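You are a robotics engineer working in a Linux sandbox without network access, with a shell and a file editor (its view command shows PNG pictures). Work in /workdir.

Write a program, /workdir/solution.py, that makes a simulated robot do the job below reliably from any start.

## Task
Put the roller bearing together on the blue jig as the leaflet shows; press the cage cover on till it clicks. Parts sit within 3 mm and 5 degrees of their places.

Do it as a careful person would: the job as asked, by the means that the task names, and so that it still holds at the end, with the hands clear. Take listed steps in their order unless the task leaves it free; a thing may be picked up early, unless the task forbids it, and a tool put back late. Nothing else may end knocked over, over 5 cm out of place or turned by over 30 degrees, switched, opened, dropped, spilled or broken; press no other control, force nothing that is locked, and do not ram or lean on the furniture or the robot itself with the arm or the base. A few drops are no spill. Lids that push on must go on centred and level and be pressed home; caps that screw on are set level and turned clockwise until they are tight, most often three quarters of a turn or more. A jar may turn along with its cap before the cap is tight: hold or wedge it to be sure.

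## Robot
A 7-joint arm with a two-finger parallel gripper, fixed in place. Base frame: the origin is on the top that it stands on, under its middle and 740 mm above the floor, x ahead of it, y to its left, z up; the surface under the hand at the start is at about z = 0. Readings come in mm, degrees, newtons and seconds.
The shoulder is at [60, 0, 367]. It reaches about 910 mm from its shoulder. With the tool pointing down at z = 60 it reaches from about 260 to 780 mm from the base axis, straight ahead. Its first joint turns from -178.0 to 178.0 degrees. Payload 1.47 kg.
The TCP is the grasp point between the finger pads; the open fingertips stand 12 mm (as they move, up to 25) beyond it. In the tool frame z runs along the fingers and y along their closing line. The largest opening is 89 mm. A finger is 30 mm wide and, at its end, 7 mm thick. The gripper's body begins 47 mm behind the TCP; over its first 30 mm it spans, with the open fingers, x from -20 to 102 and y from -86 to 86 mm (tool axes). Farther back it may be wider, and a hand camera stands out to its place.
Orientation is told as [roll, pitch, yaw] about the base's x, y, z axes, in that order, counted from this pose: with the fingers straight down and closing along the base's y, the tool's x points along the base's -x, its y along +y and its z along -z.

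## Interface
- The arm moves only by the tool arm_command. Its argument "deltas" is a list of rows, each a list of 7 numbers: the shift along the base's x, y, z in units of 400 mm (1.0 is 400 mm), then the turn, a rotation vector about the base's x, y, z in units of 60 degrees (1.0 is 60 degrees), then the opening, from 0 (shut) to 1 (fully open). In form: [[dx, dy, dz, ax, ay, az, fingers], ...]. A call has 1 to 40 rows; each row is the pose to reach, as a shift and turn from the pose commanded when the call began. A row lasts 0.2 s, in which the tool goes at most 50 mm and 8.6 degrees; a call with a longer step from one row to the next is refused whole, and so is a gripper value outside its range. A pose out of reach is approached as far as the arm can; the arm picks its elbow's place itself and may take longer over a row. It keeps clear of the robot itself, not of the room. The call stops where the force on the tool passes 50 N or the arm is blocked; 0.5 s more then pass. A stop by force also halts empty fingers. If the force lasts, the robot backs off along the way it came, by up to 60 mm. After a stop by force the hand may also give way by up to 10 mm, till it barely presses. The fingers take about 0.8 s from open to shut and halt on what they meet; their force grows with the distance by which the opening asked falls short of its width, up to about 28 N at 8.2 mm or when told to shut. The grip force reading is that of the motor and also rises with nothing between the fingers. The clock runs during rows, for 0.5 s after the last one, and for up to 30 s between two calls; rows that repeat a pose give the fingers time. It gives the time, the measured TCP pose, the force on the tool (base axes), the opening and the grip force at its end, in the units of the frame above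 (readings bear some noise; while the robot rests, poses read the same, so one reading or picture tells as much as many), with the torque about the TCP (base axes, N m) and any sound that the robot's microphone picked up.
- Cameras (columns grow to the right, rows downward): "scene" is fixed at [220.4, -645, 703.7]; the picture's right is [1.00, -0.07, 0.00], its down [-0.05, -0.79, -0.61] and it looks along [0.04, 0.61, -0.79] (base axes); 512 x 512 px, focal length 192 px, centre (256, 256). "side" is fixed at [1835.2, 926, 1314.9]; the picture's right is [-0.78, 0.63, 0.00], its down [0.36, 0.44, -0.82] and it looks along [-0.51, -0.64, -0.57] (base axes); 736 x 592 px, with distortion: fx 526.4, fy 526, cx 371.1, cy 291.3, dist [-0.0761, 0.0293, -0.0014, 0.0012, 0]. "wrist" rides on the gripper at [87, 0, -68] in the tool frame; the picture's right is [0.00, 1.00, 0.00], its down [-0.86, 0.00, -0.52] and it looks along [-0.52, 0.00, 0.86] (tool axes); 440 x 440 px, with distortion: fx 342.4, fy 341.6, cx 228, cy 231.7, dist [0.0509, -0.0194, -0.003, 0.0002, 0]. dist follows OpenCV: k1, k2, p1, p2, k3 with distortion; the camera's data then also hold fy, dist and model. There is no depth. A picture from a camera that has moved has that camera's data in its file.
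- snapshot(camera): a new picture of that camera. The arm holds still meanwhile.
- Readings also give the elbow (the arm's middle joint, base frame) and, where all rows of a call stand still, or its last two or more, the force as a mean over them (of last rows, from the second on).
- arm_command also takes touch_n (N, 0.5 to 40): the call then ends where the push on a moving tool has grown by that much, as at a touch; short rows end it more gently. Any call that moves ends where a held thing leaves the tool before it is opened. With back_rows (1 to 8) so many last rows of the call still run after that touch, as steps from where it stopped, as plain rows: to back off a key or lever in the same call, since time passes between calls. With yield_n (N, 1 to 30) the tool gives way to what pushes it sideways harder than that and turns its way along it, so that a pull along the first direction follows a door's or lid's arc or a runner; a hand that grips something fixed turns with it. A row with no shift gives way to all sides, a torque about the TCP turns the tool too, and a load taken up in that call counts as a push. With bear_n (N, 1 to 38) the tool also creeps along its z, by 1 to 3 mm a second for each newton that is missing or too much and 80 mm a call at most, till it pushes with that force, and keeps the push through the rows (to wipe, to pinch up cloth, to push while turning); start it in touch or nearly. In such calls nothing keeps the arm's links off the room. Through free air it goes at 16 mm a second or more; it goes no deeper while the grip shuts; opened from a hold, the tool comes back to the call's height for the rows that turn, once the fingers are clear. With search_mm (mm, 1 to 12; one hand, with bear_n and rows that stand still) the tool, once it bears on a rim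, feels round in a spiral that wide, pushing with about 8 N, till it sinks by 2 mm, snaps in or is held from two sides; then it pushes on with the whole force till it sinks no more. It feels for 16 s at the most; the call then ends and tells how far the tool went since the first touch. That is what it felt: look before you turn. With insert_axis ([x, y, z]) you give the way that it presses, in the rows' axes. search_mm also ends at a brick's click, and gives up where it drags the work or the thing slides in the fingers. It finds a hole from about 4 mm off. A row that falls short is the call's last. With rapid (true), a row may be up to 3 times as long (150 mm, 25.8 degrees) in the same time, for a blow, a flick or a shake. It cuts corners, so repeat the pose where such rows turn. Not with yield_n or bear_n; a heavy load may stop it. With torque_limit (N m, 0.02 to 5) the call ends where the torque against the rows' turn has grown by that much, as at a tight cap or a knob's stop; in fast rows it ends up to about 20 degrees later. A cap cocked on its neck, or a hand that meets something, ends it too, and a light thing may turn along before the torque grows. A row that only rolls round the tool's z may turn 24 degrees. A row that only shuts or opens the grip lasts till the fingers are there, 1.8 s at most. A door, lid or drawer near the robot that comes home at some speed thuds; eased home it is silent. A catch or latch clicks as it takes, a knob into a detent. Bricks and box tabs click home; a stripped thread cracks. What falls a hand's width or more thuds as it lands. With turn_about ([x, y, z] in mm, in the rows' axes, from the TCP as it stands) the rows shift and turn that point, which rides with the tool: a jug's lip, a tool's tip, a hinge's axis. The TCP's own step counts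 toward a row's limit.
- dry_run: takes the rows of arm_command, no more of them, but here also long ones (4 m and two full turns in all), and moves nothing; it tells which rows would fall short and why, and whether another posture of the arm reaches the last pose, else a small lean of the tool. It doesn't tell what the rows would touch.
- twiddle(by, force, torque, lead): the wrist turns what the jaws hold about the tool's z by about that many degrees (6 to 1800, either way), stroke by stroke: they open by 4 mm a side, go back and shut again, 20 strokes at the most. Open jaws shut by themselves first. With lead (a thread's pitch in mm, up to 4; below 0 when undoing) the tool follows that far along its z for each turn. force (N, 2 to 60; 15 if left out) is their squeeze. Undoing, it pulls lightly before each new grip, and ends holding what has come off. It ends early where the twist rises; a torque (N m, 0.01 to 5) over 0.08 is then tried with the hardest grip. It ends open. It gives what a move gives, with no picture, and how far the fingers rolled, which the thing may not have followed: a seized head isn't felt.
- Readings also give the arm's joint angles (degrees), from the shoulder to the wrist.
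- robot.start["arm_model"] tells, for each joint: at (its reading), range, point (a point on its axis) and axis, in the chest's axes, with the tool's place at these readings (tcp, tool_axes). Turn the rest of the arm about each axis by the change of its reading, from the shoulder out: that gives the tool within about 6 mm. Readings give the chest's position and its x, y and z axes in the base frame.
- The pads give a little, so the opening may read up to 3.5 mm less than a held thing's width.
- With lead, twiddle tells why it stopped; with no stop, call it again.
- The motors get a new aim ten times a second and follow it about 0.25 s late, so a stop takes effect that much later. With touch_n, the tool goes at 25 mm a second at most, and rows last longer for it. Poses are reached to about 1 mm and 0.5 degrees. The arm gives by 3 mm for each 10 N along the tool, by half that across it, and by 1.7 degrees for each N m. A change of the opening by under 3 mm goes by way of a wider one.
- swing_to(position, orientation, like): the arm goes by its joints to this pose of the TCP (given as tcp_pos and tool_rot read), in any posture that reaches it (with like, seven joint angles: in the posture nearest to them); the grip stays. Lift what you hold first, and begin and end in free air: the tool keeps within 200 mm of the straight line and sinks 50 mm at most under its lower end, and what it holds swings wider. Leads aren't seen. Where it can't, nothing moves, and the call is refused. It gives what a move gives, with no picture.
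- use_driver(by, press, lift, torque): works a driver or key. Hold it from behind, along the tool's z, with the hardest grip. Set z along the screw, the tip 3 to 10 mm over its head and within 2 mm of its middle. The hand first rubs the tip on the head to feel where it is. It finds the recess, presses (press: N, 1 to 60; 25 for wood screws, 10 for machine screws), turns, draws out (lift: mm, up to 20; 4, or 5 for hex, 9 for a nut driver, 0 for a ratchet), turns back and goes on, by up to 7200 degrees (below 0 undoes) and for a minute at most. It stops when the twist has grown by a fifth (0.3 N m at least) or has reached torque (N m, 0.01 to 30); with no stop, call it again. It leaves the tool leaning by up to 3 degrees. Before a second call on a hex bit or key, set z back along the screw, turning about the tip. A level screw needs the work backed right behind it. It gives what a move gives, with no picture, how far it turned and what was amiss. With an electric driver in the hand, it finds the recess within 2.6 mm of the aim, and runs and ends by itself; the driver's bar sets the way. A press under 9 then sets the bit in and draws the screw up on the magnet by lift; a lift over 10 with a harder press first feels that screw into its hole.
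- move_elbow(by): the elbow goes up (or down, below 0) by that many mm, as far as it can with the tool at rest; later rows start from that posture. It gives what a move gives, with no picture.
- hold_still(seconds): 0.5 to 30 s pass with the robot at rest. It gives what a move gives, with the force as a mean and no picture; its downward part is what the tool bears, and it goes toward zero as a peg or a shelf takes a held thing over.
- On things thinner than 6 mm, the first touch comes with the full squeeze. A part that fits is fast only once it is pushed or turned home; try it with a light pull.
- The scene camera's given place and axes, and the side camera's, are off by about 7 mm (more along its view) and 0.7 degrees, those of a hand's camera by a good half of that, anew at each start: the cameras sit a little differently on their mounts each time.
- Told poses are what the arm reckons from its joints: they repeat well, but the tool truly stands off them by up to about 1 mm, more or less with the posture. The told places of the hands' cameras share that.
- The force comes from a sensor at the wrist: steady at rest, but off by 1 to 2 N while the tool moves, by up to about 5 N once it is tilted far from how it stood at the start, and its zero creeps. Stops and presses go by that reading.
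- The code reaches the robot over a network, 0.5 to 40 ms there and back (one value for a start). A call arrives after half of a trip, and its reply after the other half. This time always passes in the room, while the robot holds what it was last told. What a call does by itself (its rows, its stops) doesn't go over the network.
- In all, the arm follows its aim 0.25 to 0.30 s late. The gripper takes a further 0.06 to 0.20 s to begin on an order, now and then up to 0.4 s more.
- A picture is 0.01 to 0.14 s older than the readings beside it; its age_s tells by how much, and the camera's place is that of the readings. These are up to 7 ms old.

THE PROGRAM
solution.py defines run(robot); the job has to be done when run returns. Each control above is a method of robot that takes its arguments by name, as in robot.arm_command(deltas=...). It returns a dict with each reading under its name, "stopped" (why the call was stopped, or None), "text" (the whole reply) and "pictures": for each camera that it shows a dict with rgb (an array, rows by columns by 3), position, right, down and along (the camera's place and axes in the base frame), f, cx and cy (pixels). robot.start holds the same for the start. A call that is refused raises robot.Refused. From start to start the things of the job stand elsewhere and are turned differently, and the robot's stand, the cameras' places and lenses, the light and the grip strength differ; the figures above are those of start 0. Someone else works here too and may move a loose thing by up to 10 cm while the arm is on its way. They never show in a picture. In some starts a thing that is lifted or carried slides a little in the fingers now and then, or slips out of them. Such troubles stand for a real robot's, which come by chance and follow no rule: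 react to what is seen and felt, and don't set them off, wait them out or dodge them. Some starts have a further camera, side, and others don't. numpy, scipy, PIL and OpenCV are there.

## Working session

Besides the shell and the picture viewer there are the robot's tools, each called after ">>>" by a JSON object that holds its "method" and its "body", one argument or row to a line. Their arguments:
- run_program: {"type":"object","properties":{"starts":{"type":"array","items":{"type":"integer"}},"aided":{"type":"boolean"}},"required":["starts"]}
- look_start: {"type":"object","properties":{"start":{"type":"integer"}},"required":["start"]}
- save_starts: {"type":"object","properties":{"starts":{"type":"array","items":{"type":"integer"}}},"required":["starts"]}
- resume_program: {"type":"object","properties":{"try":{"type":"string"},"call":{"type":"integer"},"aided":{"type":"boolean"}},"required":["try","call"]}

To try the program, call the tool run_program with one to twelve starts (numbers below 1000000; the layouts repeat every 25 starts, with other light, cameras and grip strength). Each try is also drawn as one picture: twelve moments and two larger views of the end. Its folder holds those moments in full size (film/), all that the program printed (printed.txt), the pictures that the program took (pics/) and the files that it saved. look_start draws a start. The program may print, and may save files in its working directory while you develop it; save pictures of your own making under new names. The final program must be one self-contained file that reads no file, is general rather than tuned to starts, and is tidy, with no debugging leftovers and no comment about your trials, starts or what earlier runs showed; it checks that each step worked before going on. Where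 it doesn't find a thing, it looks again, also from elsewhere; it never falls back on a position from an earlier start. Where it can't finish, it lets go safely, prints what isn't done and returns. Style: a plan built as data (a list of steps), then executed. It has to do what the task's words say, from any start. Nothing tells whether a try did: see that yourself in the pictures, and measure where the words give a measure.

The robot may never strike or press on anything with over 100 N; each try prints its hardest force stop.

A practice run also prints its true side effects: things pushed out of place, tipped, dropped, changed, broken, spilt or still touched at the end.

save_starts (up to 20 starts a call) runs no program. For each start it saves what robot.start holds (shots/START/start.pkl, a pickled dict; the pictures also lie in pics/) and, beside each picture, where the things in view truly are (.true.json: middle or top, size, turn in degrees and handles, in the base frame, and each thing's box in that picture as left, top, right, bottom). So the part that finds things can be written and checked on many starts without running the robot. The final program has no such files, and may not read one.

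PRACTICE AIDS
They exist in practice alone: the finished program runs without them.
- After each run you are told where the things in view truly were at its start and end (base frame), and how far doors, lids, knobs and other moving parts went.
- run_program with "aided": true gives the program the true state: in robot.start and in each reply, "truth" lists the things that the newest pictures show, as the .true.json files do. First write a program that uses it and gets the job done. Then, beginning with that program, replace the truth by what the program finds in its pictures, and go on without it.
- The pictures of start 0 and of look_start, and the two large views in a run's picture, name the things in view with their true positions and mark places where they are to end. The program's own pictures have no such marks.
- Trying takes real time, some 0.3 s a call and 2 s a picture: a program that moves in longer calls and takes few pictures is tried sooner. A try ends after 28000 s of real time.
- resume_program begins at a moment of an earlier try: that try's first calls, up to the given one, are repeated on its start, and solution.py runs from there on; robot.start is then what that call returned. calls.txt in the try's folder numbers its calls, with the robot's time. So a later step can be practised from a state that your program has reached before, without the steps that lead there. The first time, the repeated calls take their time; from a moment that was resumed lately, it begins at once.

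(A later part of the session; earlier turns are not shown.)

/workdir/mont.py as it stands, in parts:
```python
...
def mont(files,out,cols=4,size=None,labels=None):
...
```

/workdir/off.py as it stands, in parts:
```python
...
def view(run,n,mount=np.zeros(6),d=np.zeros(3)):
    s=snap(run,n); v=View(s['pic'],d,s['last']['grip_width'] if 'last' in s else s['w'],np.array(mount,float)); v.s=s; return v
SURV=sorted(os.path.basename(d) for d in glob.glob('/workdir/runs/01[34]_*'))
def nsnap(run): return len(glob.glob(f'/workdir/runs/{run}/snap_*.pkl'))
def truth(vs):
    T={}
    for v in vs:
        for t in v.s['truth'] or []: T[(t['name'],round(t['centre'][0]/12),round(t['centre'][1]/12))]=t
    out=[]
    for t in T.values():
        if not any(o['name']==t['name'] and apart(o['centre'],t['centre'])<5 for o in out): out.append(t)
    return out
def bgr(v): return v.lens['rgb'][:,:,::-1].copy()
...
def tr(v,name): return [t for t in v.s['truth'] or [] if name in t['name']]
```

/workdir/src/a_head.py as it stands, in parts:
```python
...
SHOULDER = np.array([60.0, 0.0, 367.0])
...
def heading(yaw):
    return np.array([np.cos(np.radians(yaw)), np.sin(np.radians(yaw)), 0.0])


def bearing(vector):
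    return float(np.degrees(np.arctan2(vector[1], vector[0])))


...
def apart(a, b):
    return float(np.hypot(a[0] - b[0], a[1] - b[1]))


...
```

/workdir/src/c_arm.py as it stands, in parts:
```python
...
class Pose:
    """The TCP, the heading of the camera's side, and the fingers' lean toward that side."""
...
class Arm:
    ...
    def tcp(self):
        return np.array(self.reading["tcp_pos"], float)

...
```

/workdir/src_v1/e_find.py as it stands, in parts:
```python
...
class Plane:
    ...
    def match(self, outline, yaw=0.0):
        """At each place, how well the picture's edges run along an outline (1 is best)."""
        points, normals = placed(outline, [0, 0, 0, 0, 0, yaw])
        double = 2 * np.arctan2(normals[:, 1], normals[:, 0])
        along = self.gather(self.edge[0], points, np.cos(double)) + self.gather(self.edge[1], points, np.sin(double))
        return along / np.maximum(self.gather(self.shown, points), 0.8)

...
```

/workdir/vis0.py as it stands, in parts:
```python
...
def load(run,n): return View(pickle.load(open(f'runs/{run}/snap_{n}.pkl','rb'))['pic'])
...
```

```bash
cd /workdir; cat src/i_job.py; cat src/dev.py dev.py 2>/dev/null; cat off.py; cat lg.sh
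```

```text
# --------------------------------------------------------------------------- the job

# Looks at the jig that tell the camera's mount: spin, shift along the tool's x and y, height over the disc.
JIG_LOOKS = ((0, -20, 0, 190), (0, 30, 60, 130), (0, -60, -55, 130), (-80, -10, 0, 75), (-160, -10, 0, 100),
             (-80, 20, 0, 130), (80, -10, 0, 100), (160, -10, 0, 75), (80, -30, 30, 130), (0, 0, 0, 50))
# Shifts along the tool's x and y for a part that doesn't go in where it is aimed.
PROBES = ((0, 0), (0, 0), (1.1, 0), (-1.1, 0), (0, 1.1), (0, -1.1), (2.2, 0), (-2.2, 0))


class Job:
    """The steps of the assembly; each one checks its own result and raises Trouble if it is amiss."""

    def __init__(self, robot):
        self.hand = Hand(robot)
        self.arm = self.hand.arm
        self.wanted = {FLAT, CAGE, ROLLER, INNER, COVER, OUTER}
        self.views = self.cage = None
        self.filled = []

    @property
    def room(self):
        return self.hand.room

    def survey(self):
        self.views = self.hand.overview()
        seen = [(jig, view) for view in self.views for jig in [spot_jig(view)] if jig]
        if not seen:
            raise Trouble("the jig isn't to be seen")
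        jig, view = max(seen, key=lambda pair: pair[0].score - apart(pair[0].top, pair[1].aim(DISC)) / 2000)
        image, shown = view.on_plane(grid(at(jig.top, 0), 200, 4))
        table_colour = np.median(image[shown > 0], 0)[1:]
        self.hand.room = Room(np.r_[jig.pose[:5], jig_yaw(view, jig.top, table_colour)], table_colour)
        self.room.map(self.views)

    def measure_jig(self):
        """Finds the jig and the camera's mount from looks all round, and the height by a touch on the post."""
        hand, room = self.hand, self.room
        views = []
        for spin, x, y, z in JIG_LOOKS:
            yaw = azimuth(room.jig[:3]) + spin
            hand.travel(Pose(room.jig[:3] + turn(z=yaw) @ [x, y, z], yaw))
            views.append(hand.look())
            if len(views) == 1:
                jig = spot_jig(views[0])
                if jig is None:
                    raise Trouble("the jig isn't where it seemed to be")
                room.jig = np.r_[jig.pose[:5], jig_yaw(views[0], jig.top, room.table_colour)]
        jig, mount = calibrate(views, room.jig, np.zeros(6), (24, 12, 6, 3))
        post = Pose(jig.top + UP * (POST + tip_length(0)), yaw)
        self.arm.grip(0)
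        self.arm.approach(post.moved(UP * 9))
        if not 2 < self.arm.press_to(post.moved(-UP * 5), 3) < 9:
            raise Trouble("the post isn't at the height where it seemed to be")
        jig.pose[2] = self.arm.tcp[2] - tip_length(0) - POST
        hand.withdraw()
        jig, hand.mount = calibrate(views, jig.pose, mount, (4, 2, 2))
        if jig.score < 0.6:
            raise Trouble("the jig's pictures don't agree")
        room.jig = jig.pose
        self.cage = jig.pose + [0, 0, CAGE.seat, 0, 0, 0]

    def list_parts(self):
        for view in self.views:
            view.mount(self.hand.mount)
        self.room.map(self.views)
        self.room.take_stock(self.views, self.wanted)

    def look_again(self, place):
        """Takes stock round a place, from well above it."""
        self.arm.grip(WIDEST)
        out = np.clip(apart(place, SHOULDER) - 40, 300, 640)
        self.hand.travel(outward(azimuth(place), out, 300, np.interp(apart(place, SHOULDER), [200, 400], [3, 31])))
        self.room.take_stock([self.hand.look()], self.wanted)

    def fetch(self, kind):
        """Ends with the part held upright."""
        hand, searched = self.hand, False
        for _ in range(8):
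            if hand.hold and abs(hand.hold.lean) < 4:
                return
            if hand.hold:
                hand.set_down()
            parts = [part for part in self.room.parts if part.kind is kind]
            if parts:
                part = max(parts, key=lambda part: part.score)
                self.arm.raise_elbow()
                if not hand.take(part):
                    hand.withdraw()
                    self.look_again(part.top)
            elif not searched:
                self.views, searched = hand.overview(), True
                self.list_parts()
        raise Trouble(f"no {kind.name} is to be found")

    def place_of(self, kind, cage):
        """Where the part's top belongs if the cage has this pose."""
        if kind is ROLLER:
            return self.pocket(cage, next(k for k in range(8) if k not in self.filled))
        return at(self.room.jig if kind in (FLAT, CAGE) else cage, self.room.jig[2] + kind.seat)

    def pocket(self, cage, index):
        return at(cage[:3] + heading(cage[5] + 45 * index) * PITCH, self.room.jig[2] + ROLLER.seat)

    def yaw_for(self, kind):
        """The hand's heading for fitting a part, with the least twist of the wrist."""
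        top, yaws = self.place_of(kind, self.cage), self.room.jig[5] + 45 * np.arange(8)
        if kind is ROLLER:
            yaws = bearing(top - self.cage[:3]) + np.array([90, -90])
        elif kind is CAGE:
            yaws -= bearing(Pose(top, 0, self.hand.hold.lean).axes @ self.hand.hold.axes[:, 0])
        elif kind is COVER:
            yaws += 22.5
        return min(yaws, key=lambda yaw: abs(wrap(yaw - azimuth(top))))

    def feel_height(self):
        """Touches the post with the held roller, to learn how deep it sits in the fingers."""
        hand, arm = self.hand, self.arm
        post = hand.hold.hand_at(self.room.jig[:3] + UP * (POST + ROLLER.height), self.yaw_for(ROLLER))
        hand.travel(post.moved(UP * (CARRY - DISC - POST + 1)))
        arm.move(post.moved(UP * 9), 12)
        arm.press_to(post.moved(-UP * 5), 3)
        lower = arm.tcp[2] - post.pos[2]
        print("   felt", round(lower, 2))
        hand.hold.offset[2] += lower
        hand.withdraw()
        return -3.5 < lower < 4.5

    def check_hold(self, view):
        """Takes in how the part sits in the fingers; tells whether it is fit to go in like that."""
        hold = self.hand.hold
        known = hold.part_pose(view.tcp, view.tool_axes)
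        if hold.kind is not ROLLER:
            free = refine(hold.kind, [view], known, [3, 3, 3, 4, 4, 3], (8, 4, 3))
            change = free.pose - known
            print("   free", hold.kind.name, (change[:3] @ view.tool_axes).round(2), (np.r_[change[3:5], 0] @ view.tool_axes).round(1)[:2], round(change[5], 1), round(free.score, 2))
            if abs(change[2]) > 2.5 or np.hypot(*free.pose[3:5]) > 3:
                self.hand.hold = Hold.of(free, view.tcp, view.tool_axes)
                return False
        found = refine(hold.kind, [view], known, [2, 2, 0, 0, 0, 2], (7, 4, 3))
        change = found.pose - known
        print("   hold", hold.kind.name, (change[:3] @ view.tool_axes).round(2), round(change[5], 1), round(found.score, 2))
        if found.score > 0.45:
            self.hand.hold = Hold.of(found, view.tcp, view.tool_axes)
        return found.score > 0.45

    def find_cage(self, view):
        found = refine(CAGE, [view], self.cage, [1.5, 1.5, 0, 0, 0, 2], (6, 3, 2))
        print("   cage", (found.pose - self.room.jig)[[0, 1, 5]].round(2), round(found.score, 2))
        if found.score > 0.55:
            self.cage = found.pose

    def insert(self, kind):
        """Lowers the held part into the cage as it stands, and on the way down draws it to the jig's middle."""
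        hand, arm, jig = self.hand, self.arm, self.room.jig
        steady = kind is not ROLLER or self.feel_height()
        for probe in PROBES:
            hand.travel(hand.hold.hand_at(at(self.place_of(kind, self.cage), CARRY + kind.height + 1), self.yaw_for(kind)))
            view = hand.look()
            if not (steady and self.check_hold(view)):
                break
            if kind is ROLLER:
                self.find_cage(view)
            home = hand.hold.hand_at(self.place_of(kind, self.cage), self.yaw_for(kind))
            home = home.moved(home.axes[:, :2] @ probe)
            arm.approach(home.moved(UP * (kind.mouth + 3)))
            if kind.mouth < 10 or arm.press_to(home.moved(UP * (kind.mouth - 5)), 5) < 2:
                if kind in (ROLLER, INNER):
                    home = home.moved(self.place_of(kind, jig) - self.place_of(kind, self.cage))
                arm.press_to(home.moved(UP * (kind.drop or -2.5)), 7)
            print("   short", round(arm.tcp[2] - home.pos[2] - kind.drop, 2))
            if arm.tcp[2] - home.pos[2] < kind.drop + 2.2:
                if kind is COVER:
                    arm.press_to(arm.pose.moved(-UP * 5), 10)
                return hand.let_go()
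            hand.withdraw()
        hand.set_down()
        raise Trouble(f"the {kind.name} doesn't go in as it is held")

    def look_at_jig(self):
        yaw = azimuth(self.room.jig[:3])
        yaw += np.clip(wrap(self.arm.pose.yaw - yaw), -90, 90)
        self.hand.travel(Pose(self.room.jig[:3] + UP * 135 - heading(yaw) * 40, yaw))
        return self.hand.look()

    def is_seated(self, kind, view):
        seat = self.room.jig + [0, 0, kind.seat, 0, 0, 0]
        found = refine(kind, [view], seat, [2, 2, 0, 0, 0, 3], (7, 4, 3))
        free = refine(kind, [view], seat, [2, 2, 2, 2, 2, 3], (7, 4, 3))
        off = found.pose - seat
        print("   seated", kind.name, off[[0, 1, 5]].round(2), round(found.score, 2), (free.pose - seat).round(1), round(free.score, 2))
        if kind is CAGE:
            self.cage = found.pose
        return found.score > 0.55 and np.hypot(*off[:2]) < 2.6 and abs(off[5]) < 4

    def fit_ring(self, kind):
        self.fetch(kind)
        self.insert(kind)
        self.room.built = max(self.room.built, kind.seat)
        if not self.is_seated(kind, self.look_at_jig()):
            raise Trouble(f"the {kind.name} isn't in its place")
        if kind is COVER and not any("snap" in sound or "click" in sound for sound in self.arm.sounds):
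            raise Trouble("the cover didn't click")
        self.wanted.discard(kind)

    def fit_roller(self, count):
        self.fetch(ROLLER)
        self.insert(ROLLER)
        view = self.look_at_jig()
        self.find_cage(view)
        self.filled = [k for k in range(8) if shows_roller(view, self.pocket(self.cage, k))]
        if len(self.filled) < count:
            raise Trouble("the roller isn't in its pocket")
        if count == 8:
            self.wanted.discard(ROLLER)

    def recover(self):
        """Gets the hand clear after a trouble, and looks for a part that it has lost."""
        hand, arm = self.hand, self.arm
        if self.room is None:
            return
        lost = hand.hold and abs(arm.width - hand.hold.kind.held) > 3
        if lost:
            hand.hold = None
        elif not hand.hold and arm.opening < arm.width - 3:
            arm.grip(arm.width + 8)
        hand.withdraw()
        if lost:
            self.look_again(arm.tcp)

    def leave(self):
        self.hand.withdraw()
        self.hand.travel(outward(azimuth(self.room.jig[:3]), 380, 220))


PLAN = [("look over the table", Job.survey, ()),
        ("measure the jig", Job.measure_jig, ()),
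        ("find the parts", Job.list_parts, ()),
        ("lay the flat steel ring over the post", Job.fit_ring, (FLAT,)),
        ("set the cage round it", Job.fit_ring, (CAGE,)),
        *((f"stand roller {count} in a pocket", Job.fit_roller, (count,)) for count in range(1, 9)),
        ("lower the inner ring between the rollers", Job.fit_ring, (INNER,)),
        ("press the cage cover on till it clicks", Job.fit_ring, (COVER,)),
        ("lower the outer ring over the rollers", Job.fit_ring, (OUTER,)),
        ("take the hand away", Job.leave, ())]
ATTEMPTS = 3


def run(robot):
    job = Job(robot)
    for number, (name, step, arguments) in enumerate(PLAN):
        print("==", name)
        for attempt in range(ATTEMPTS):
            try:
                if attempt:
                    job.recover()
                step(job, *arguments)
                break
            except (Trouble, robot.Refused) as trouble:
                print(f"{name}: {trouble}")
        else:
            print("Not done:", "; ".join(name for name, _, _ in PLAN[number:]))
            return
    print("The bearing is assembled.")


# ---- development wrapper (not part of the final program) ----
import pickle as _pk, time as _time, traceback as _tb
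_real_run = run
class _Spy:
    def __init__(s, robot):
        s._r = robot; s.start = robot.start; s.Refused = robot.Refused; s._n = 0; s._last = robot.start; s._calls = 0
    def __getattr__(s, name):
        f = getattr(s._r, name)
        def call(**kw):
            r = f(**kw); s._calls += 1
            if name == 'snapshot':
                s._n += 1
                _pk.dump({'pic': r['pictures'][kw['camera']], 'last': {k: v for k, v in s._last.items() if k not in ('pictures', 'truth', 'arm_model')}, 'truth': r.get('truth')}, open(f'snap_{s._n}.pkl', 'wb'))
                print(f'  #{s._calls} snap {s._n}')
            elif name == 'dry_run':
                print(f'  #{s._calls} dry', r['text'].replace('\n', ' | ')[:160])
            else:
                s._last = r
                extra = {k: v for k, v in r.items() if k in ('heard', 'mean force') or 'reach' in k}
                opts = {k: v for k, v in kw.items() if k not in ('deltas', 'position', 'orientation', 'like')}
                print(f'  #{s._calls} {name[:5]} {len(kw.get("deltas", []))} {opts or ""} t{r["t"]} {r["tcp_pos"]} {r["tool_rot"]} F{r["ft_force"]} w{r["grip_width"]} g{r["grip_force"]} J{[round(x) for x in r["joint angles"]]} {(r["stopped"] or "")[:70]} {extra or ""}'.replace(', ', ' '))
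            return r
        return call
def run(robot):
    t = _time.process_time()
    try:
        (_body if '_body' in globals() else _real_run)(_Spy(robot))
    except Exception:
        print('EXCEPTION', _tb.format_exc())
    print('cpu', round(_time.process_time() - t, 1))
    print("\n" * 3000)
import glob,pickle,sys,time,os
for f in sorted(glob.glob('/workdir/src/[a-z]_*.py')): exec(open(f).read())
from mont import mont
np.set_printoptions(precision=2,suppress=True,linewidth=200)
def snap(run,n): return pickle.load(open(f'/workdir/runs/{run}/snap_{n}.pkl','rb'))
def view(run,n,mount=np.zeros(6),d=np.zeros(3)):
    s=snap(run,n); v=View(s['pic'],d,s['last']['grip_width'] if 'last' in s else s['w'],np.array(mount,float)); v.s=s; return v
SURV=sorted(os.path.basename(d) for d in glob.glob('/workdir/runs/01[34]_*'))
def nsnap(run): return len(glob.glob(f'/workdir/runs/{run}/snap_*.pkl'))
def truth(vs):
    T={}
    for v in vs:
        for t in v.s['truth'] or []: T[(t['name'],round(t['centre'][0]/12),round(t['centre'][1]/12))]=t
    out=[]
    for t in T.values():
        if not any(o['name']==t['name'] and apart(o['centre'],t['centre'])<5 for o in out): out.append(t)
    return out
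def bgr(v): return v.lens['rgb'][:,:,::-1].copy()
def runcal(run,z=None,verbose=True):
    vs=[view(run,n) for n in range(1,32)]
    d=np.mean([v.told_pos-v.s['last']['tcp_pos']-v.tool_axes@CAMERA_ON_TOOL for v in vs],0)
    vs=[view(run,n,d=d) for n in range(22,32)]
    j=spot_jig(vs[0]); im,sh=vs[0].on_plane(grid(at(j.top,0),200,4)); tc=np.median(im[sh>0],0)[1:]
    j,m=calibrate(vs,np.r_[j.pose[:5],jig_yaw(vs[0],j.top,tc)],np.zeros(6),(24,12,6,3))
    import re
    L=[l for l in open(f'/workdir/runs/{run}/printed.txt') if "{'touch_n': 3}" in l]
    z=float(re.findall(r'\[([^\]]*)\]',L[0])[0].split()[2])-24-11
    j.pose[2]=z; j,m=calibrate(vs,j.pose,m,(4,2,2))
    if verbose:
        print(run,'d',d,'jig',j.pose,round(j.score,2),'mount',m)
        for v in vs:
            v.mount(m); x,s=fit_edges([v],jig_outline,j.pose,[2,2,2,0,0,1],(4,2,2)); print('  ',(x-j.pose)[[0,1,2,5]],round(s,2),v.s['last']['joint angles'])
    return d,j.pose,m,tc
def overlay(v,items,scale=2,crop=None):
    im=cv2.resize(bgr(v),None,fx=scale,fy=scale,interpolation=cv2.INTER_CUBIC)
    for o,p,col in items:
        for q in v.project(placed(o,p)[0]): cv2.circle(im,tuple(((q+.5)*scale-.5).round().astype(int)),1,col,-1)
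    if crop:
        c=(v.project(items[0][1][None,:3])[0]*scale).astype(int); h=crop*scale//2; im=cv2.getRectSubPix(im,(2*h,2*h),tuple(map(float,c)))
    return im
def events(run,pat):
    import re
    last=None; out=[]
    for l in open(f'/workdir/runs/{run}/printed.txt'):
        mm=re.match(r'\s+#\d+ snap (\d+)',l)
        if mm: last=int(mm.group(1))
        elif re.search(pat,l): out.append((last,l.strip()))
    return out
_cal={}
def cal(run):
    f=f'/workdir/runs/{run}/cal.pkl'
    if not os.path.exists(f): pickle.dump(runcal(run,verbose=False),open(f,'wb'))
    return pickle.load(open(f,'rb'))
def tr(v,name): return [t for t in v.s['truth'] or [] if name in t['name']]
#!/bin/bash
# lg.sh run [pattern to drop]
grep -v '^$' runs/$1/printed.txt | grep -v '^  #' | grep -vE "${2:-^zzz}" | cut -c1-${3:-170}
```

View /workdir/start0/pics/000_side.png

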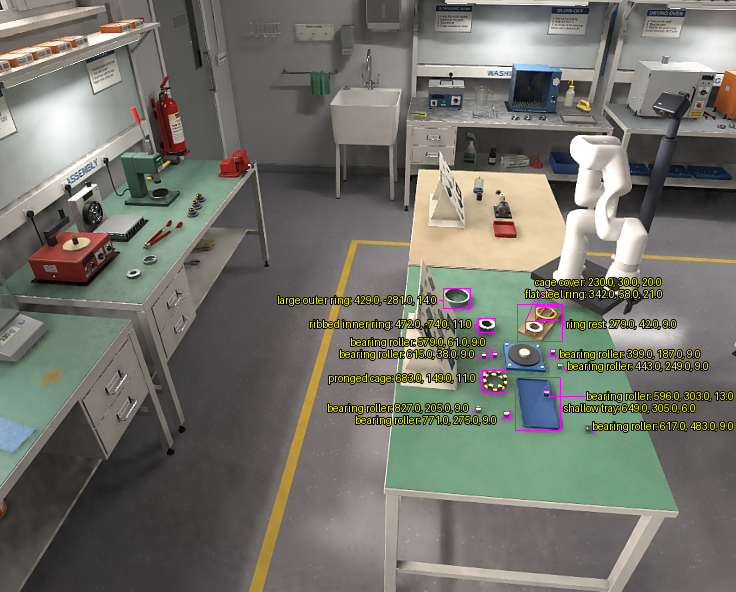

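```bash
cd /workdir; ls runs | tr '\n' ' '; cat mont.py; cat body.py; ls runs/020_start31 | head -80 | tr '\n' ' '
```

```text
003_start1 004_start1 005_start21 006_start10 007_start1 008_start1 008_start26 009_start1 010_start1 011_start1 012_start1 013_start100 013_start101 013_start102 013_start103 013_start104 013_start105 013_start106 013_start107 013_start108 013_start109 013_start110 013_start111 014_start112 014_start113 014_start114 014_start115 014_start116 014_start117 014_start118 014_start119 014_start120 014_start121 014_start122 014_start123 015_start0 015_start1 015_start17 016_start1 017_start0 017_start1 017_start17 017_start3 017_start5 017_start6 018_start6 019_start31 019_start56 019_start6 019_start81 020_start10 020_start11 020_start131 020_start156 020_start2 020_start31 020_start4 020_start56 020_start6 020_start7 020_start8 020_start9 import sys,cv2,numpy as np
def mont(files,out,cols=4,size=None,labels=None):
    ims=[]
    for i,f in enumerate(files):
        im=cv2.imread(f) if isinstance(f,str) else f.copy()
        if size: im=cv2.resize(im,size,interpolation=cv2.INTER_AREA if size[0]<im.shape[1] else cv2.INTER_CUBIC)
        cv2.putText(im,str(labels[i] if labels else i),(4,16),0,0.55,(0,255,255),2)
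        ims.append(im)
    h=max(i.shape[0] for i in ims);w=max(i.shape[1] for i in ims)
    rows=(len(ims)+cols-1)//cols
    M=np.zeros((rows*h,cols*w,3),np.uint8)
    for k,im in enumerate(ims):
        M[k//cols*h:k//cols*h+im.shape[0],k%cols*w:k%cols*w+im.shape[1]]=im
    cv2.imwrite(out,M)
def _body(robot):
    job=Job(robot); job.survey(); job.measure_jig(); job.list_parts(); hand=job.hand; a=job.arm; room=job.room
    def told(kind):
        r=robot.snapshot(camera='wrist')
        return [(t['centre'],t['tilt']) for t in r['truth'] if kind.name in t['name'] and apart(t['centre'],a.tcp)<260]
    for kind,N in ((FLAT,18),(COVER,18),(INNER,14),(OUTER,14),(CAGE,14)):
        log=[]; n=0
        try:
          while n<N:
            parts=[p for p in room.parts if p.kind is kind]
            if not parts: log.append('GONE'); break
            p=parts[0]; top=p.top.copy()
            try:
                a.raise_elbow()
                if not hand.take(p): log.append('NOTSEEN'); break
                home=hand.hold.hand_at(top,a.pose.yaw)
                while True:
                    n+=1
                    a.move(a.pose.moved(UP*8),4)
                    if abs(a.width-kind.held)>3: raise Trouble('w')
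                    a.move(home.moved(UP*12),14)
                    if abs(a.width-kind.held)>3: raise Trouble('w')
                    a.press_to(home.moved(-UP*0.5)); s=a.tcp[2]-home.pos[2]
                    if abs(a.width-kind.held)>3: raise Trouble('w')
                    if s>1.2: log.append(f'{n}:slide {s:.1f}')
                    if n>=N: room.parts.append(p); hand.let_go(); break
                    a.grip(kind.release)
                    if s>1.2: a.move(home,4)
                    a.grip(0); hand.withdraw()
            except Trouble as e:
                z=a.tcp[2]; hand.hold=None; hand.withdraw()
                if p in room.parts: log.append(str(e)); break
                job.look_again(top); log.append(f'{n}:SLIP from {top.round()} -> {told(kind)}')
                yaw=azimuth(top)
                try:
                    hand.travel(grasp_pose(p,*hand.choose_grasp(p)).back(LOOK+20)); hand.look()
                except Trouble: pass
        except Trouble as e: log.append('T '+str(e))
        print('X',kind.name,n,log)
calls.txt film film.png pics printed.txt snap_1.pkl snap_10.pkl snap_11.pkl snap_12.pkl snap_13.pkl snap_14.pkl snap_15.pkl snap_16.pkl snap_17.pkl snap_18.pkl snap_19.pkl snap_2.pkl snap_20.pkl snap_21.pkl snap_22.pkl snap_23.pkl snap_24.pkl snap_25.pkl snap_26.pkl snap_27.pkl snap_28.pkl snap_29.pkl snap_3.pkl snap_30.pkl snap_31.pkl snap_32.pkl snap_33.pkl snap_34.pkl snap_35.pkl snap_36.pkl snap_37.pkl snap_38.pkl snap_39.pkl snap_4.pkl snap_40.pkl snap_41.pkl snap_42.pkl snap_43.pkl snap_44.pkl snap_45.pkl snap_46.pkl snap_5.pkl snap_6.pkl snap_7.pkl snap_8.pkl snap_9.pkl solution.py 
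```

```bash
cd /workdir; cat > t14.py <<'E'
from off import *
ims=[];L=[]
for run,ns in (('019_start6',(4,9,12)),('019_start56',(5,)),):
    print(run,nsnap(run))
    for n in ns:
        v=view(run,n); ims.append(bgr(v)); L.append(f'{run} {n}')
        print(run,n,[(t['centre'],t['tilt'],t['yaw']) for t in tr(v,'roller') if t['tilt']>10], v.tcp)
for run in ('020_start31','020_start4','020_start7'):
    for n in range(32,nsnap(run)+1):
        v=view(run,n); c=[(t['centre'],t['tilt']) for t in tr(v,'cover') if t['tilt']>5]
        if c: print(run,n,c,v.tcp); 
        if c and len(ims)<12 and v.tcp[2]<200: ims.append(bgr(v)); L.append(f'{run} {n}')
mont(ims,'v/a.png',4,labels=L)
E
python t14.py
```

```text
019_start6 13
019_start6 4 [([392.0, 118.0, 9.0], 90, -73.0)] [359.07 142.86 160.53]
019_start6 9 [([392.0, 118.0, 9.0], 90, -73.0), ([556.0, 121.0, 9.0], 90, -164.0)] [550.63 144.25 160.34]
019_start6 12 [([392.0, 118.0, 9.0], 90, -73.0), ([556.0, 121.0, 9.0], 90, -164.0), ([313.0, 380.0, 9.0], 90, 51.0)] [333.49 363.81 160.41]
019_start56 8
019_start56 5 [([352.0, 166.0, 9.0], 90, -154.0)] [365.87 141.79 160.44]
020_start31 36 [([746.0, 236.0, 20.0], 180)] [667.89 200.32 303.17]
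020_start31 37 [([746.0, 236.0, 20.0], 180)] [668.15 200.39 302.99]
020_start31 38 [([746.0, 236.0, 20.0], 180)] [725.8  165.79 146.38]
020_start31 39 [([746.0, 236.0, 20.0], 180)] [724.86 238.43 138.82]
020_start31 40 [([746.0, 236.0, 20.0], 180)] [738.3  238.95  60.48]
020_start31 41 [([746.0, 236.0, 20.0], 180)] [445.73 436.28 143.45]
020_start31 42 [([746.0, 236.0, 20.0], 180)] [446.79 435.88  63.9 ]
020_start31 43 [([746.0, 236.0, 20.0], 180)] [674.74 324.83 143.81]
020_start31 44 [([746.0, 236.0, 20.0], 180)] [674.56 326.18  69.68]
020_start31 45 [([746.0, 236.0, 20.0], 180)] [248.61 363.75 126.96]
020_start31 46 [([746.0, 236.0, 20.0], 180)] [249.97 364.2   52.62]
020_start4 36 [([750.0, 334.0, 17.0], 19)] [624.84 302.33 300.58]
020_start4 37 [([750.0, 334.0, 17.0], 19)] [625.11 302.48 300.4 ]
020_start4 38 [([750.0, 334.0, 17.0], 19)] [699.43 330.13 150.55]
020_start4 39 [([750.0, 334.0, 17.0], 19)] [718.94 316.49 132.08]
020_start4 40 [([750.0, 334.0, 17.0], 19)] [522.21 316.14 142.9 ]
020_start4 41 [([750.0, 334.0, 17.0], 19)] [521.29 315.42  63.99]
020_start4 42 [([750.0, 334.0, 17.0], 19)] [596.28 399.12 144.19]
020_start4 43 [([750.0, 334.0, 17.0], 19)] [595.06 399.94  69.36]
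020_start4 44 [([750.0, 334.0, 17.0], 19)] [251.43 128.28 126.45]
020_start4 45 [([750.0, 334.0, 17.0], 19)] [250.58 129.39  53.04]
020_start7 36 [([774.0, -269.0, 20.0], 19)] [ 664.92 -202.51  299.16]
020_start7 37 [([774.0, -269.0, 20.0], 19)] [ 665.27 -202.5   298.62]
020_start7 38 [([774.0, -269.0, 20.0], 19)] [ 700.73 -217.66  120.88]
020_start7 39 [([774.0, -269.0, 20.0], 19)] [ 737.64 -270.02  130.04]
020_start7 40 [([774.0, -269.0, 20.0], 19)] [600.99 -62.25 141.45]
020_start7 41 [([774.0, -269.0, 20.0], 19)] [599.44 -63.21  62.5 ]
020_start7 42 [([774.0, -269.0, 20.0], 19)] [760.24 -74.   144.2 ]
020_start7 43 [([774.0, -269.0, 20.0], 19)] [761.38 -73.9   69.43]
020_start7 44 [([774.0, -269.0, 20.0], 19)] [697.28 -42.53 301.33]
020_start7 45 [([774.0, -269.0, 20.0], 19)] [697.43 -42.66 301.15]
020_start7 46 [([774.0, -269.0, 20.0], 19)] [754.1  -49.31 164.11]
020_start7 47 [([774.0, -269.0, 20.0], 19)] [758.62 -74.84 143.86]
020_start7 48 [([774.0, -269.0, 20.0], 19)] [759.7  -74.31  70.11]
020_start7 49 [([774.0, -269.0, 20.0], 19)] [375.72 -50.75 126.77]
020_start7 50 [([774.0, -269.0, 20.0], 19)] [375.33 -51.96  52.87]
020_start7 51 [([774.0, -269.0, 20.0], 19)] [355.16 -47.12 300.14]
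020_start7 52 [([774.0, -269.0, 20.0], 19)] [355.45 -47.24 300.26]
020_start7 53 [([774.0, -269.0, 20.0], 19)] [376.22 -52.51 146.76]
020_start7 54 [([774.0, -269.0, 20.0], 19)] [379.76 -47.4  126.33]
020_start7 55 [([774.0, -269.0, 20.0], 19)] [380.34 -47.13  52.62]
020_start7 56 [([774.0, -269.0, 20.0], 19)] [355.76 -43.25 300.11]
020_start7 57 [([774.0, -269.0, 20.0], 19)] [355.89 -43.29 300.06]
020_start7 58 [([774.0, -269.0, 20.0], 19)] [380.18 -46.89 146.98]
020_start7 59 [([774.0, -269.0, 20.0], 19)] [381.46 -47.05 126.44]
020_start7 60 [([774.0, -269.0, 20.0], 19)] [381.38 -46.32  52.62]
020_start7 61 [([774.0, -269.0, 20.0], 19)] [356.33 -43.14 300.66]
020_start7 62 [([774.0, -269.0, 20.0], 19)] [356.43 -43.31 300.52]
020_start7 63 [([774.0, -269.0, 20.0], 19)] [381.92 -46.72 146.76]
020_start7 64 [([774.0, -269.0, 20.0], 19)] [384.78 -47.92 126.8 ]
020_start7 65 [([774.0, -269.0, 20.0], 19)] [384.3  -47.93  52.89]
```

View /workdir/v/a.png

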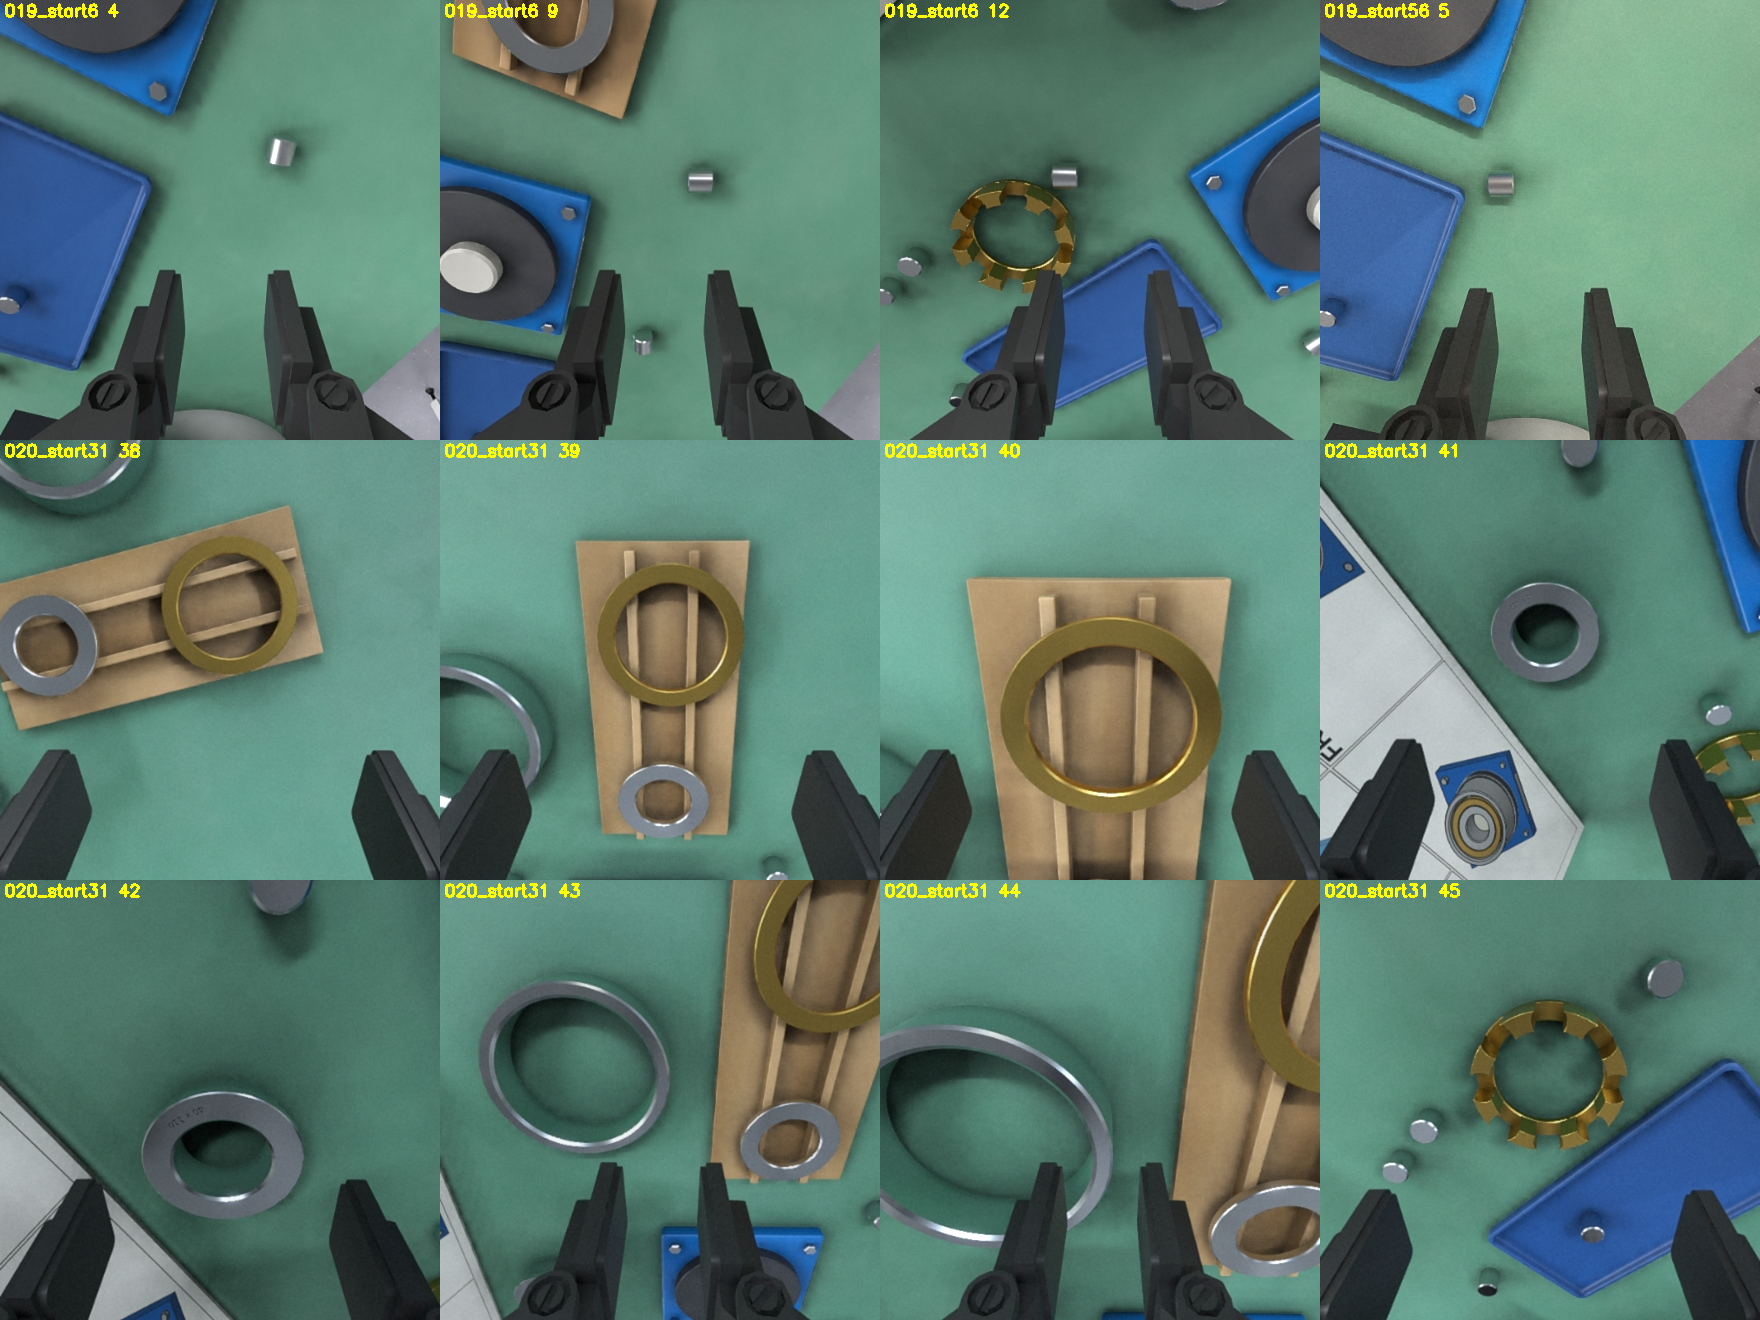

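```bash
cd /workdir; grep -v '^$' runs/020_start9/printed.txt | grep -n -B12 -A6 "blocked" | cut -c1-220 | head -60; python - <<'E'
import pickle,glob
s=pickle.load(open(sorted(glob.glob('/workdir/shots/*/start.pkl'))[0],'rb'))
print(s['arm_model'])
E
```

```text
219-  #217 arm_c 3  t297.2 [249.5 249.5 84.1] [-0.5 0.1 -90.0] F[0.2 -0.4 -0.5] w64.4 g27.5 J[10 10 37 159 -25 14 -19]  
220-  #218 arm_c 4  t298.6 [250.3 249.6 51.1] [-0.5 0.1 -90.0] F[0.0 -0.5 -0.8] w64.4 g27.8 J[23 19 20 156 -43 9 -6]  
221-  #219 arm_c 6 {'touch_n': 4.0} t300.4 [249.6 249.5 39.7] [-0.5 0.1 -90.0] F[0.1 -0.3 0.9] w64.4 g28.2 J[27 22 14 155 -47 7 -2] stopped in row 6: the force on the tool changed by as much as was aske 
222-  #220 arm_c 1  t301.9 [249.6 249.5 39.7] [-0.5 0.1 -90.0] F[-0.1 -0.6 0.5] w72.1 g0.0 J[27 22 14 155 -47 7 -2]  {'mean force': [-0.04 -0.62 0.59]}
223-  #221 arm_c 5  t303.5 [249.4 249.3 72.6] [-0.5 0.1 -90.0] F[-0.2 -0.8 0.3] w72.1 g0.1 J[14 14 31 158 -33 12 -14]  
224-X flat steel ring 18 ['3:SLIP from [252. 250.  23.] -> [([251.0, 252.0, 21.0], 0)]']
225-  #222 move_ 0 {'by': 150} t304.3 [249.4 249.4 72.5] [-0.5 0.1 -90.0] F[-0.4 -0.7 0.4] w72.1 g0.2 J[14 14 31 158 -33 12 -14]  {'out of reach approached as far as the arm can': 'row 1'}
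226-  #223 arm_c 1  t305.5 [249.4 249.4 72.5] [-0.5 0.1 -90.0] F[-0.2 -0.7 0.2] w88.9 g0.1 J[14 14 31 158 -33 12 -14]  {'mean force': [-0.13 -0.68 0.28]}
227-  #224 dry every row is in reach
228-  #225 dry every row is in reach
229-  #226 arm_c 5  t307.9 [252.7 134.2 136.9] [-0.5 0.0 -89.8] F[-0.3 -0.4 0.0] w88.9 g0.0 J[6 -25 39 174 32 30 -77]  
230-  #227 snap 39
231:  #228 arm_c 5  t309.1 [253.1 133.7 105.4] [-0.9 -0.3 -90.0] F[-0.4 -0.2 0.3] w88.9 g0.1 J[1 -12 43 174 30 18 -75] stopped in row 3: the arm was blocked (arm near the robot's body); the 
232:X cage cover 0 ["the arm stopped on its way: stopped in row 3: the arm was blocked (arm near the robot's body); the commanded pose is now the measured one"]
233-  #229 move_ 0 {'by': 150} t310.0 [253.1 134.0 105.6] [-0.9 -0.3 -89.9] F[-0.4 -0.6 0.0] w88.9 g0.0 J[1 -12 43 174 30 18 -75]  {'out of reach approached as far as the arm can': 'row 1'}
234-  #230 arm_c 1  t310.9 [253.1 134.0 105.6] [-0.9 -0.3 -89.9] F[-0.2 -0.7 0.2] w75.9 g0.0 J[1 -12 43 174 30 18 -75]  {'mean force': [-0.42 -0.59 0.15]}
235-  #231 dry every row is in reach
236-  #232 dry every row is in reach
237-  #233 arm_c 11  t314.4 [136.6 445.5 142.9] [0.1 0.1 -150.0] F[0.2 -0.6 0.4] w75.9 g0.0 J[31 23 49 131 -29 37 72]  
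238-  #234 snap 40
{'at': [46.99, -9.71, 5.67, 140.14, 1.25, 49.55, -128.22], 'range': [[-175.0, 175.0], [-116.0, 118.0], [-175.0, 175.0], [-3.0, 181.0], [-175.0, 175.0], [-95.0, 178.0], [-175.0, 175.0]], 'point': [[60.0, 0.0, 0.0], [60.0, 0.0, 0.0], [26.3, -36.1, 288.8], [57.6, 5.1, 297.6], [248.7, 250.3, 134.3], [248.7, 250.3, 134.3], [295.7, 309.9, 37.3]], 'axis': [[0.0, 0.0, 1.0], [-0.7312, 0.6822, 0.0], [-0.115, -0.1233, 0.9857], [-0.794, 0.6076, -0.0166], [0.4709, 0.5975, -0.6491], [-0.7854, 0.619, 0.0], [-0.0002, -0.0002, -1.0]], 'slides': [False, False, False, False, False, False, False], 'tcp': [295.7, 309.9, -112.5], 'tool_axes': [[-1.0, 0.0004, 0.0002], [0.0004, 1.0, -0.0002], [-0.0002, -0.0002, -1.0]]}
```

```bash
cd /workdir; cat > t15.py <<'E'
from off import *
import json
for run in SURV:
    vs=[view(run,n) for n in range(1,nsnap(run)+1)]
    T=truth(vs); 
    near=[(t['name'][:12],round(t['centre'][0]),round(t['centre'][1]),round(apart(t['centre'],SHOULDER))) for t in T if (apart(t['centre'],SHOULDER)<270 or apart(t['centre'],SHOULDER)>740) and not any(k in t['name'] for k in ('tray','rest','leaflet'))]
    j=[t for t in T if 'jig' in t['name']]
    print(int(run.split('start')[1])%25,[ (round(x['centre'][0]),round(x['centre'][1])) for x in j],near)
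E
python t15.py
```

```text
0 [] [('bearing roll', 827, 205, 794), ('bearing roll', 771, 275, 762), ('cage cover', 230, 30, 173)]
1 [] [('bearing roll', 232, -155, 232)]
2 [] [('large outer ', 672, 459, 765), ('bearing roll', 234, 90, 196), ('bearing roll', 294, 8, 234), ('cage cover', 759, 301, 761), ('bearing roll', 318, -20, 259)]
3 [] [('large outer ', 699, 402, 755), ('bearing roll', 269, 36, 212), ('bearing roll', 212, 18, 153), ('bearing roll', 212, 220, 267)]
4 [] [('pronged cage', 251, 129, 230), ('bearing roll', 308, 27, 249), ('cage cover', 730, 358, 760)]
5 [] [('large outer ', 590, 549, 763), ('bearing roll', 200, -62, 153), ('cage cover', 753, 323, 765), ('bearing roll', 287, 108, 251)]
6 [] [('bearing roll', 74, 261, 261)]
7 [] [('large outer ', 805, -49, 747), ('bearing roll', 181, -172, 210), ('cage cover', 789, -243, 768), ('bearing roll', 251, -173, 258), ('bearing roll', 261, -24, 202)]
8 [] [('pronged cage', 234, 3, 174)]
9 [] [('pronged cage', 407, 749, 825), ('bearing roll', 88, 778, 779), ('cage cover', 254, 136, 237)]
10 [] [('bearing roll', 216, 140, 210), ('bearing roll', 144, 74, 112), ('bearing roll', 307, -23, 248)]
11 [] [('cage cover', 801, 308, 802), ('bearing roll', 265, 5, 205), ('bearing roll', 251, 77, 206)]
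12 [] [('large outer ', 414, -717, 800), ('bearing roll', 125, -211, 221), ('bearing roll', 200, -23, 142)]
13 [] [('pronged cage', 243, 116, 217), ('bearing roll', 180, -80, 144)]
14 [] [('bearing roll', 234, -1, 174)]
15 [] [('pronged cage', 294, 106, 257), ('large outer ', 676, 477, 779), ('bearing roll', 218, -119, 198), ('bearing roll', 240, -181, 255), ('cage cover', 786, 192, 751), ('bearing roll', 231, 60, 181)]
16 [] [('pronged cage', 342, 698, 753), ('bearing roll', 213, 740, 756), ('cage cover', 196, 221, 259), ('fresh elemen', 170, -870, 877)]
17 [] [('pronged cage', 239, 2, 179), ('large outer ', 641, 472, 749), ('bearing roll', 268, -84, 224), ('cage cover', 822, 279, 811), ('bearing roll', 304, 111, 268)]
18 [] [('flat steel r', 315, -23, 256), ('bearing roll', 739, 348, 763), ('cage cover', 223, -92, 187)]
19 [] [('cage cover', 765, 383, 802), ('bearing roll', 276, -24, 217), ('bearing roll', 306, -61, 253)]
20 [] []
21 [] [('pronged cage', 188, -23, 130)]
22 [] [('large outer ', 642, 478, 753), ('bearing roll', 278, -134, 256), ('bearing roll', 311, 22, 252), ('cage cover', 774, 236, 752)]
23 [] [('cage cover', 842, 165, 799)]
```

```bash
cd /workdir; cat > t16.py <<'E'
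from off import *
import re
rows=[]
for f in glob.glob('/workdir/runs/0[12]*/printed.txt'):
    for l in open(f):
        m=re.match(r'\s+#(\d+) (\w+) .*?t[\d.]+ \[([^\]]*)\] \[([^\]]*)\] F.*J\[([^\]]*)\](.*)',l)
        if m:
            p=np.array(m.group(3).split(),float); r=np.array(m.group(4).split(),float); J=np.array(m.group(5).split(),float)
            ax=Rotation.from_euler('xyz',r,degrees=True).as_matrix()@np.diag([-1.,1,-1])
            yaw=bearing(ax[:,1])+90; P=Pose(p,yaw,float(np.degrees(np.arcsin(ax[:,2]@heading(yaw)))))
            rows.append((np.linalg.norm(P.wrist-SHOULDER),apart(P.wrist,SHOULDER),f.split('/')[-2],m.group(1),p,round(P.spin),round(P.lean),J,m.group(6)[:60]))
rows.sort(key=lambda r:r[0])
seen=set()
for r in rows:
    k=(r[2],int(r[3])//12)
    if k in seen: continue
    seen.add(k); print(round(r[0]),round(r[1]),*r[2:])
    if len(seen)>32: break
print([ (r[2],r[3]) for r in rows if 'blocked' in r[8]])
E
python t16.py
```

```text
134 133 017_start5 172 [211.7 -64.8  89.1] 8 -10 [-38. -14.  23. 181.  13.  22. -14.]   
134 133 017_start3 175 [224.3  19.   89.4] -6 -10 [ -7. -13.  19. 181.  16.  23.  -5.]   
136 134 017_start3 217 [268.8  33.2 141.3] 6 0 [ 11. -31.  -3. 181.  -3.  30.  -4.]   
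140 131 017_start5 167 [210.1 -64.3  63.4] 8 -10 [-34.  -1.  10. 180.  -8.  11.  -2.]   
150 148 017_start17 294 [269.1 -79.2 141.3] 6 0 [-16. -26.  -8. 178.  -8.  29.  -1.]   
150 148 020_start8 507 [240.1   4.   85.3] 6 -10 [-25.  -9.  33. 178.  15.  21. -14.]   
151 148 020_start8 519 [240.5   4.8  85.6] 5 -10 [-22.  -9.  30. 178.  13.  21. -13.]   
151 148 020_start8 464 [240.4   3.9  84.6] 6 -10 [  0.  -8.   2. 178.  -2.  20.  -3.]   
151 148 020_start8 500 [240.2   4.4  83.4] 5 -10 [-24.  -8.  32. 178.  13.  20. -13.]   
151 149 020_start8 543 [240.6   3.8  85.6] 6 -10 [-23.  -9.  30. 177.  13.  21. -13.]   
151 149 020_start8 531 [240.6   3.9  85.4] 6 -10 [-26.  -9.  34. 177.  15.  21. -14.]   
151 148 017_start17 301 [267.9 -83.6  89.8] 7 0 [ -9.  -6. -17. 177. -12.   9.   0.]   
151 149 020_start8 476 [241.2   4.2  84.7] 6 -10 [-12.  -8.  17. 178.   5.  20.  -8.]   
151 149 020_start8 488 [240.9   4.1  85. ] 6 -10 [-22.  -9.  29. 178.  12.  21. -12.]   
153 147 015_start0 648 [237.1  30.7  68.7] 5 -10 [ -4.  -1.  14. 177.  -1.  14.  -4.]   
154 148 017_start0 458 [237.1  30.1  70. ] 5 -10 [ 18.  -2.  -9. 177.  -6.  15.   0.]   
155 154 020_start4 429 [251.5 127.4 126. ] 11 0 [ 26. -19.  12. 177.  10.  22. -18.]   
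155 151 020_start4 475 [248.6 126.2  84.4] 12 0 [ 34.  -3.   0. 177.   0.   7. -12.]   
156 152 020_start4 481 [248.8 125.7  84.4] 12 0 [ 34.  -3.   0. 177.   0.   7. -11.]   
156 152 020_start4 457 [249.6 126.5  84.7] 12 0 [ 34.  -3.   0. 177.   0.   7. -11.]   
156 147 017_start0 453 [236.7  30.7  57.4] 5 -10 [ 17.   4.  -8. 177.  -5.  10.   0.]   
156 152 020_start4 505 [249.1 126.1  84.5] 12 0 [ 34.  -3.   0. 177.   0.   7. -12.]   
156 152 020_start4 499 [249.2 126.1  83.8] 12 0 [ 34.  -3.   0. 177.   0.   7. -12.]   
157 153 020_start4 517 [250.2 125.6  84.5] 12 0 [ 34.  -3.  -1. 176.  -1.   7. -11.]   
157 153 020_start4 451 [250.3 127.1  84.5] 12 0 [ 34.  -3.   0. 177.  -1.   7. -11.]   
157 153 020_start4 439 [250.3 128.8  84.3] 11 0 [ 28.  -3.   7. 176.   3.   7. -13.]   
158 149 015_start0 640 [237.4  31.6  57.7] 5 -10 [  1.   4.   7. 176. -11.  10.   3.]   
158 154 017_start17 118 [247.5  -0.9  76.8] -15 -10 [ 11.  -4. -12. 176.   6.  17.   8.]   
160 159 020_start9 226 [252.7 134.2 136.9] 55 0 [  6. -25.  39. 174.  32.  30. -77.]   
160 160 020_start9 228 [253.1 133.7 105.4] 55 0 [  1. -12.  43. 174.  30.  18. -75.]  stopped in row 3: the arm was blocked (arm near the robot's
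161 159 017_start1 144 [ 234.  -158.8  141.2] -2 0 [-35. -23. -10. 176.  -9.  27.   8.]   
162 162 020_start8 455 [253.7   5.8 125.7] 3 -10 [  2. -20.   0. 175.  -1.  35.  -2.]   
174 172 017_start5 213 [286.7 104.7 141.2] 5 0 [  3. -21.  28. 173.  21.  27. -19.]   
[('020_start9', '228')]
```

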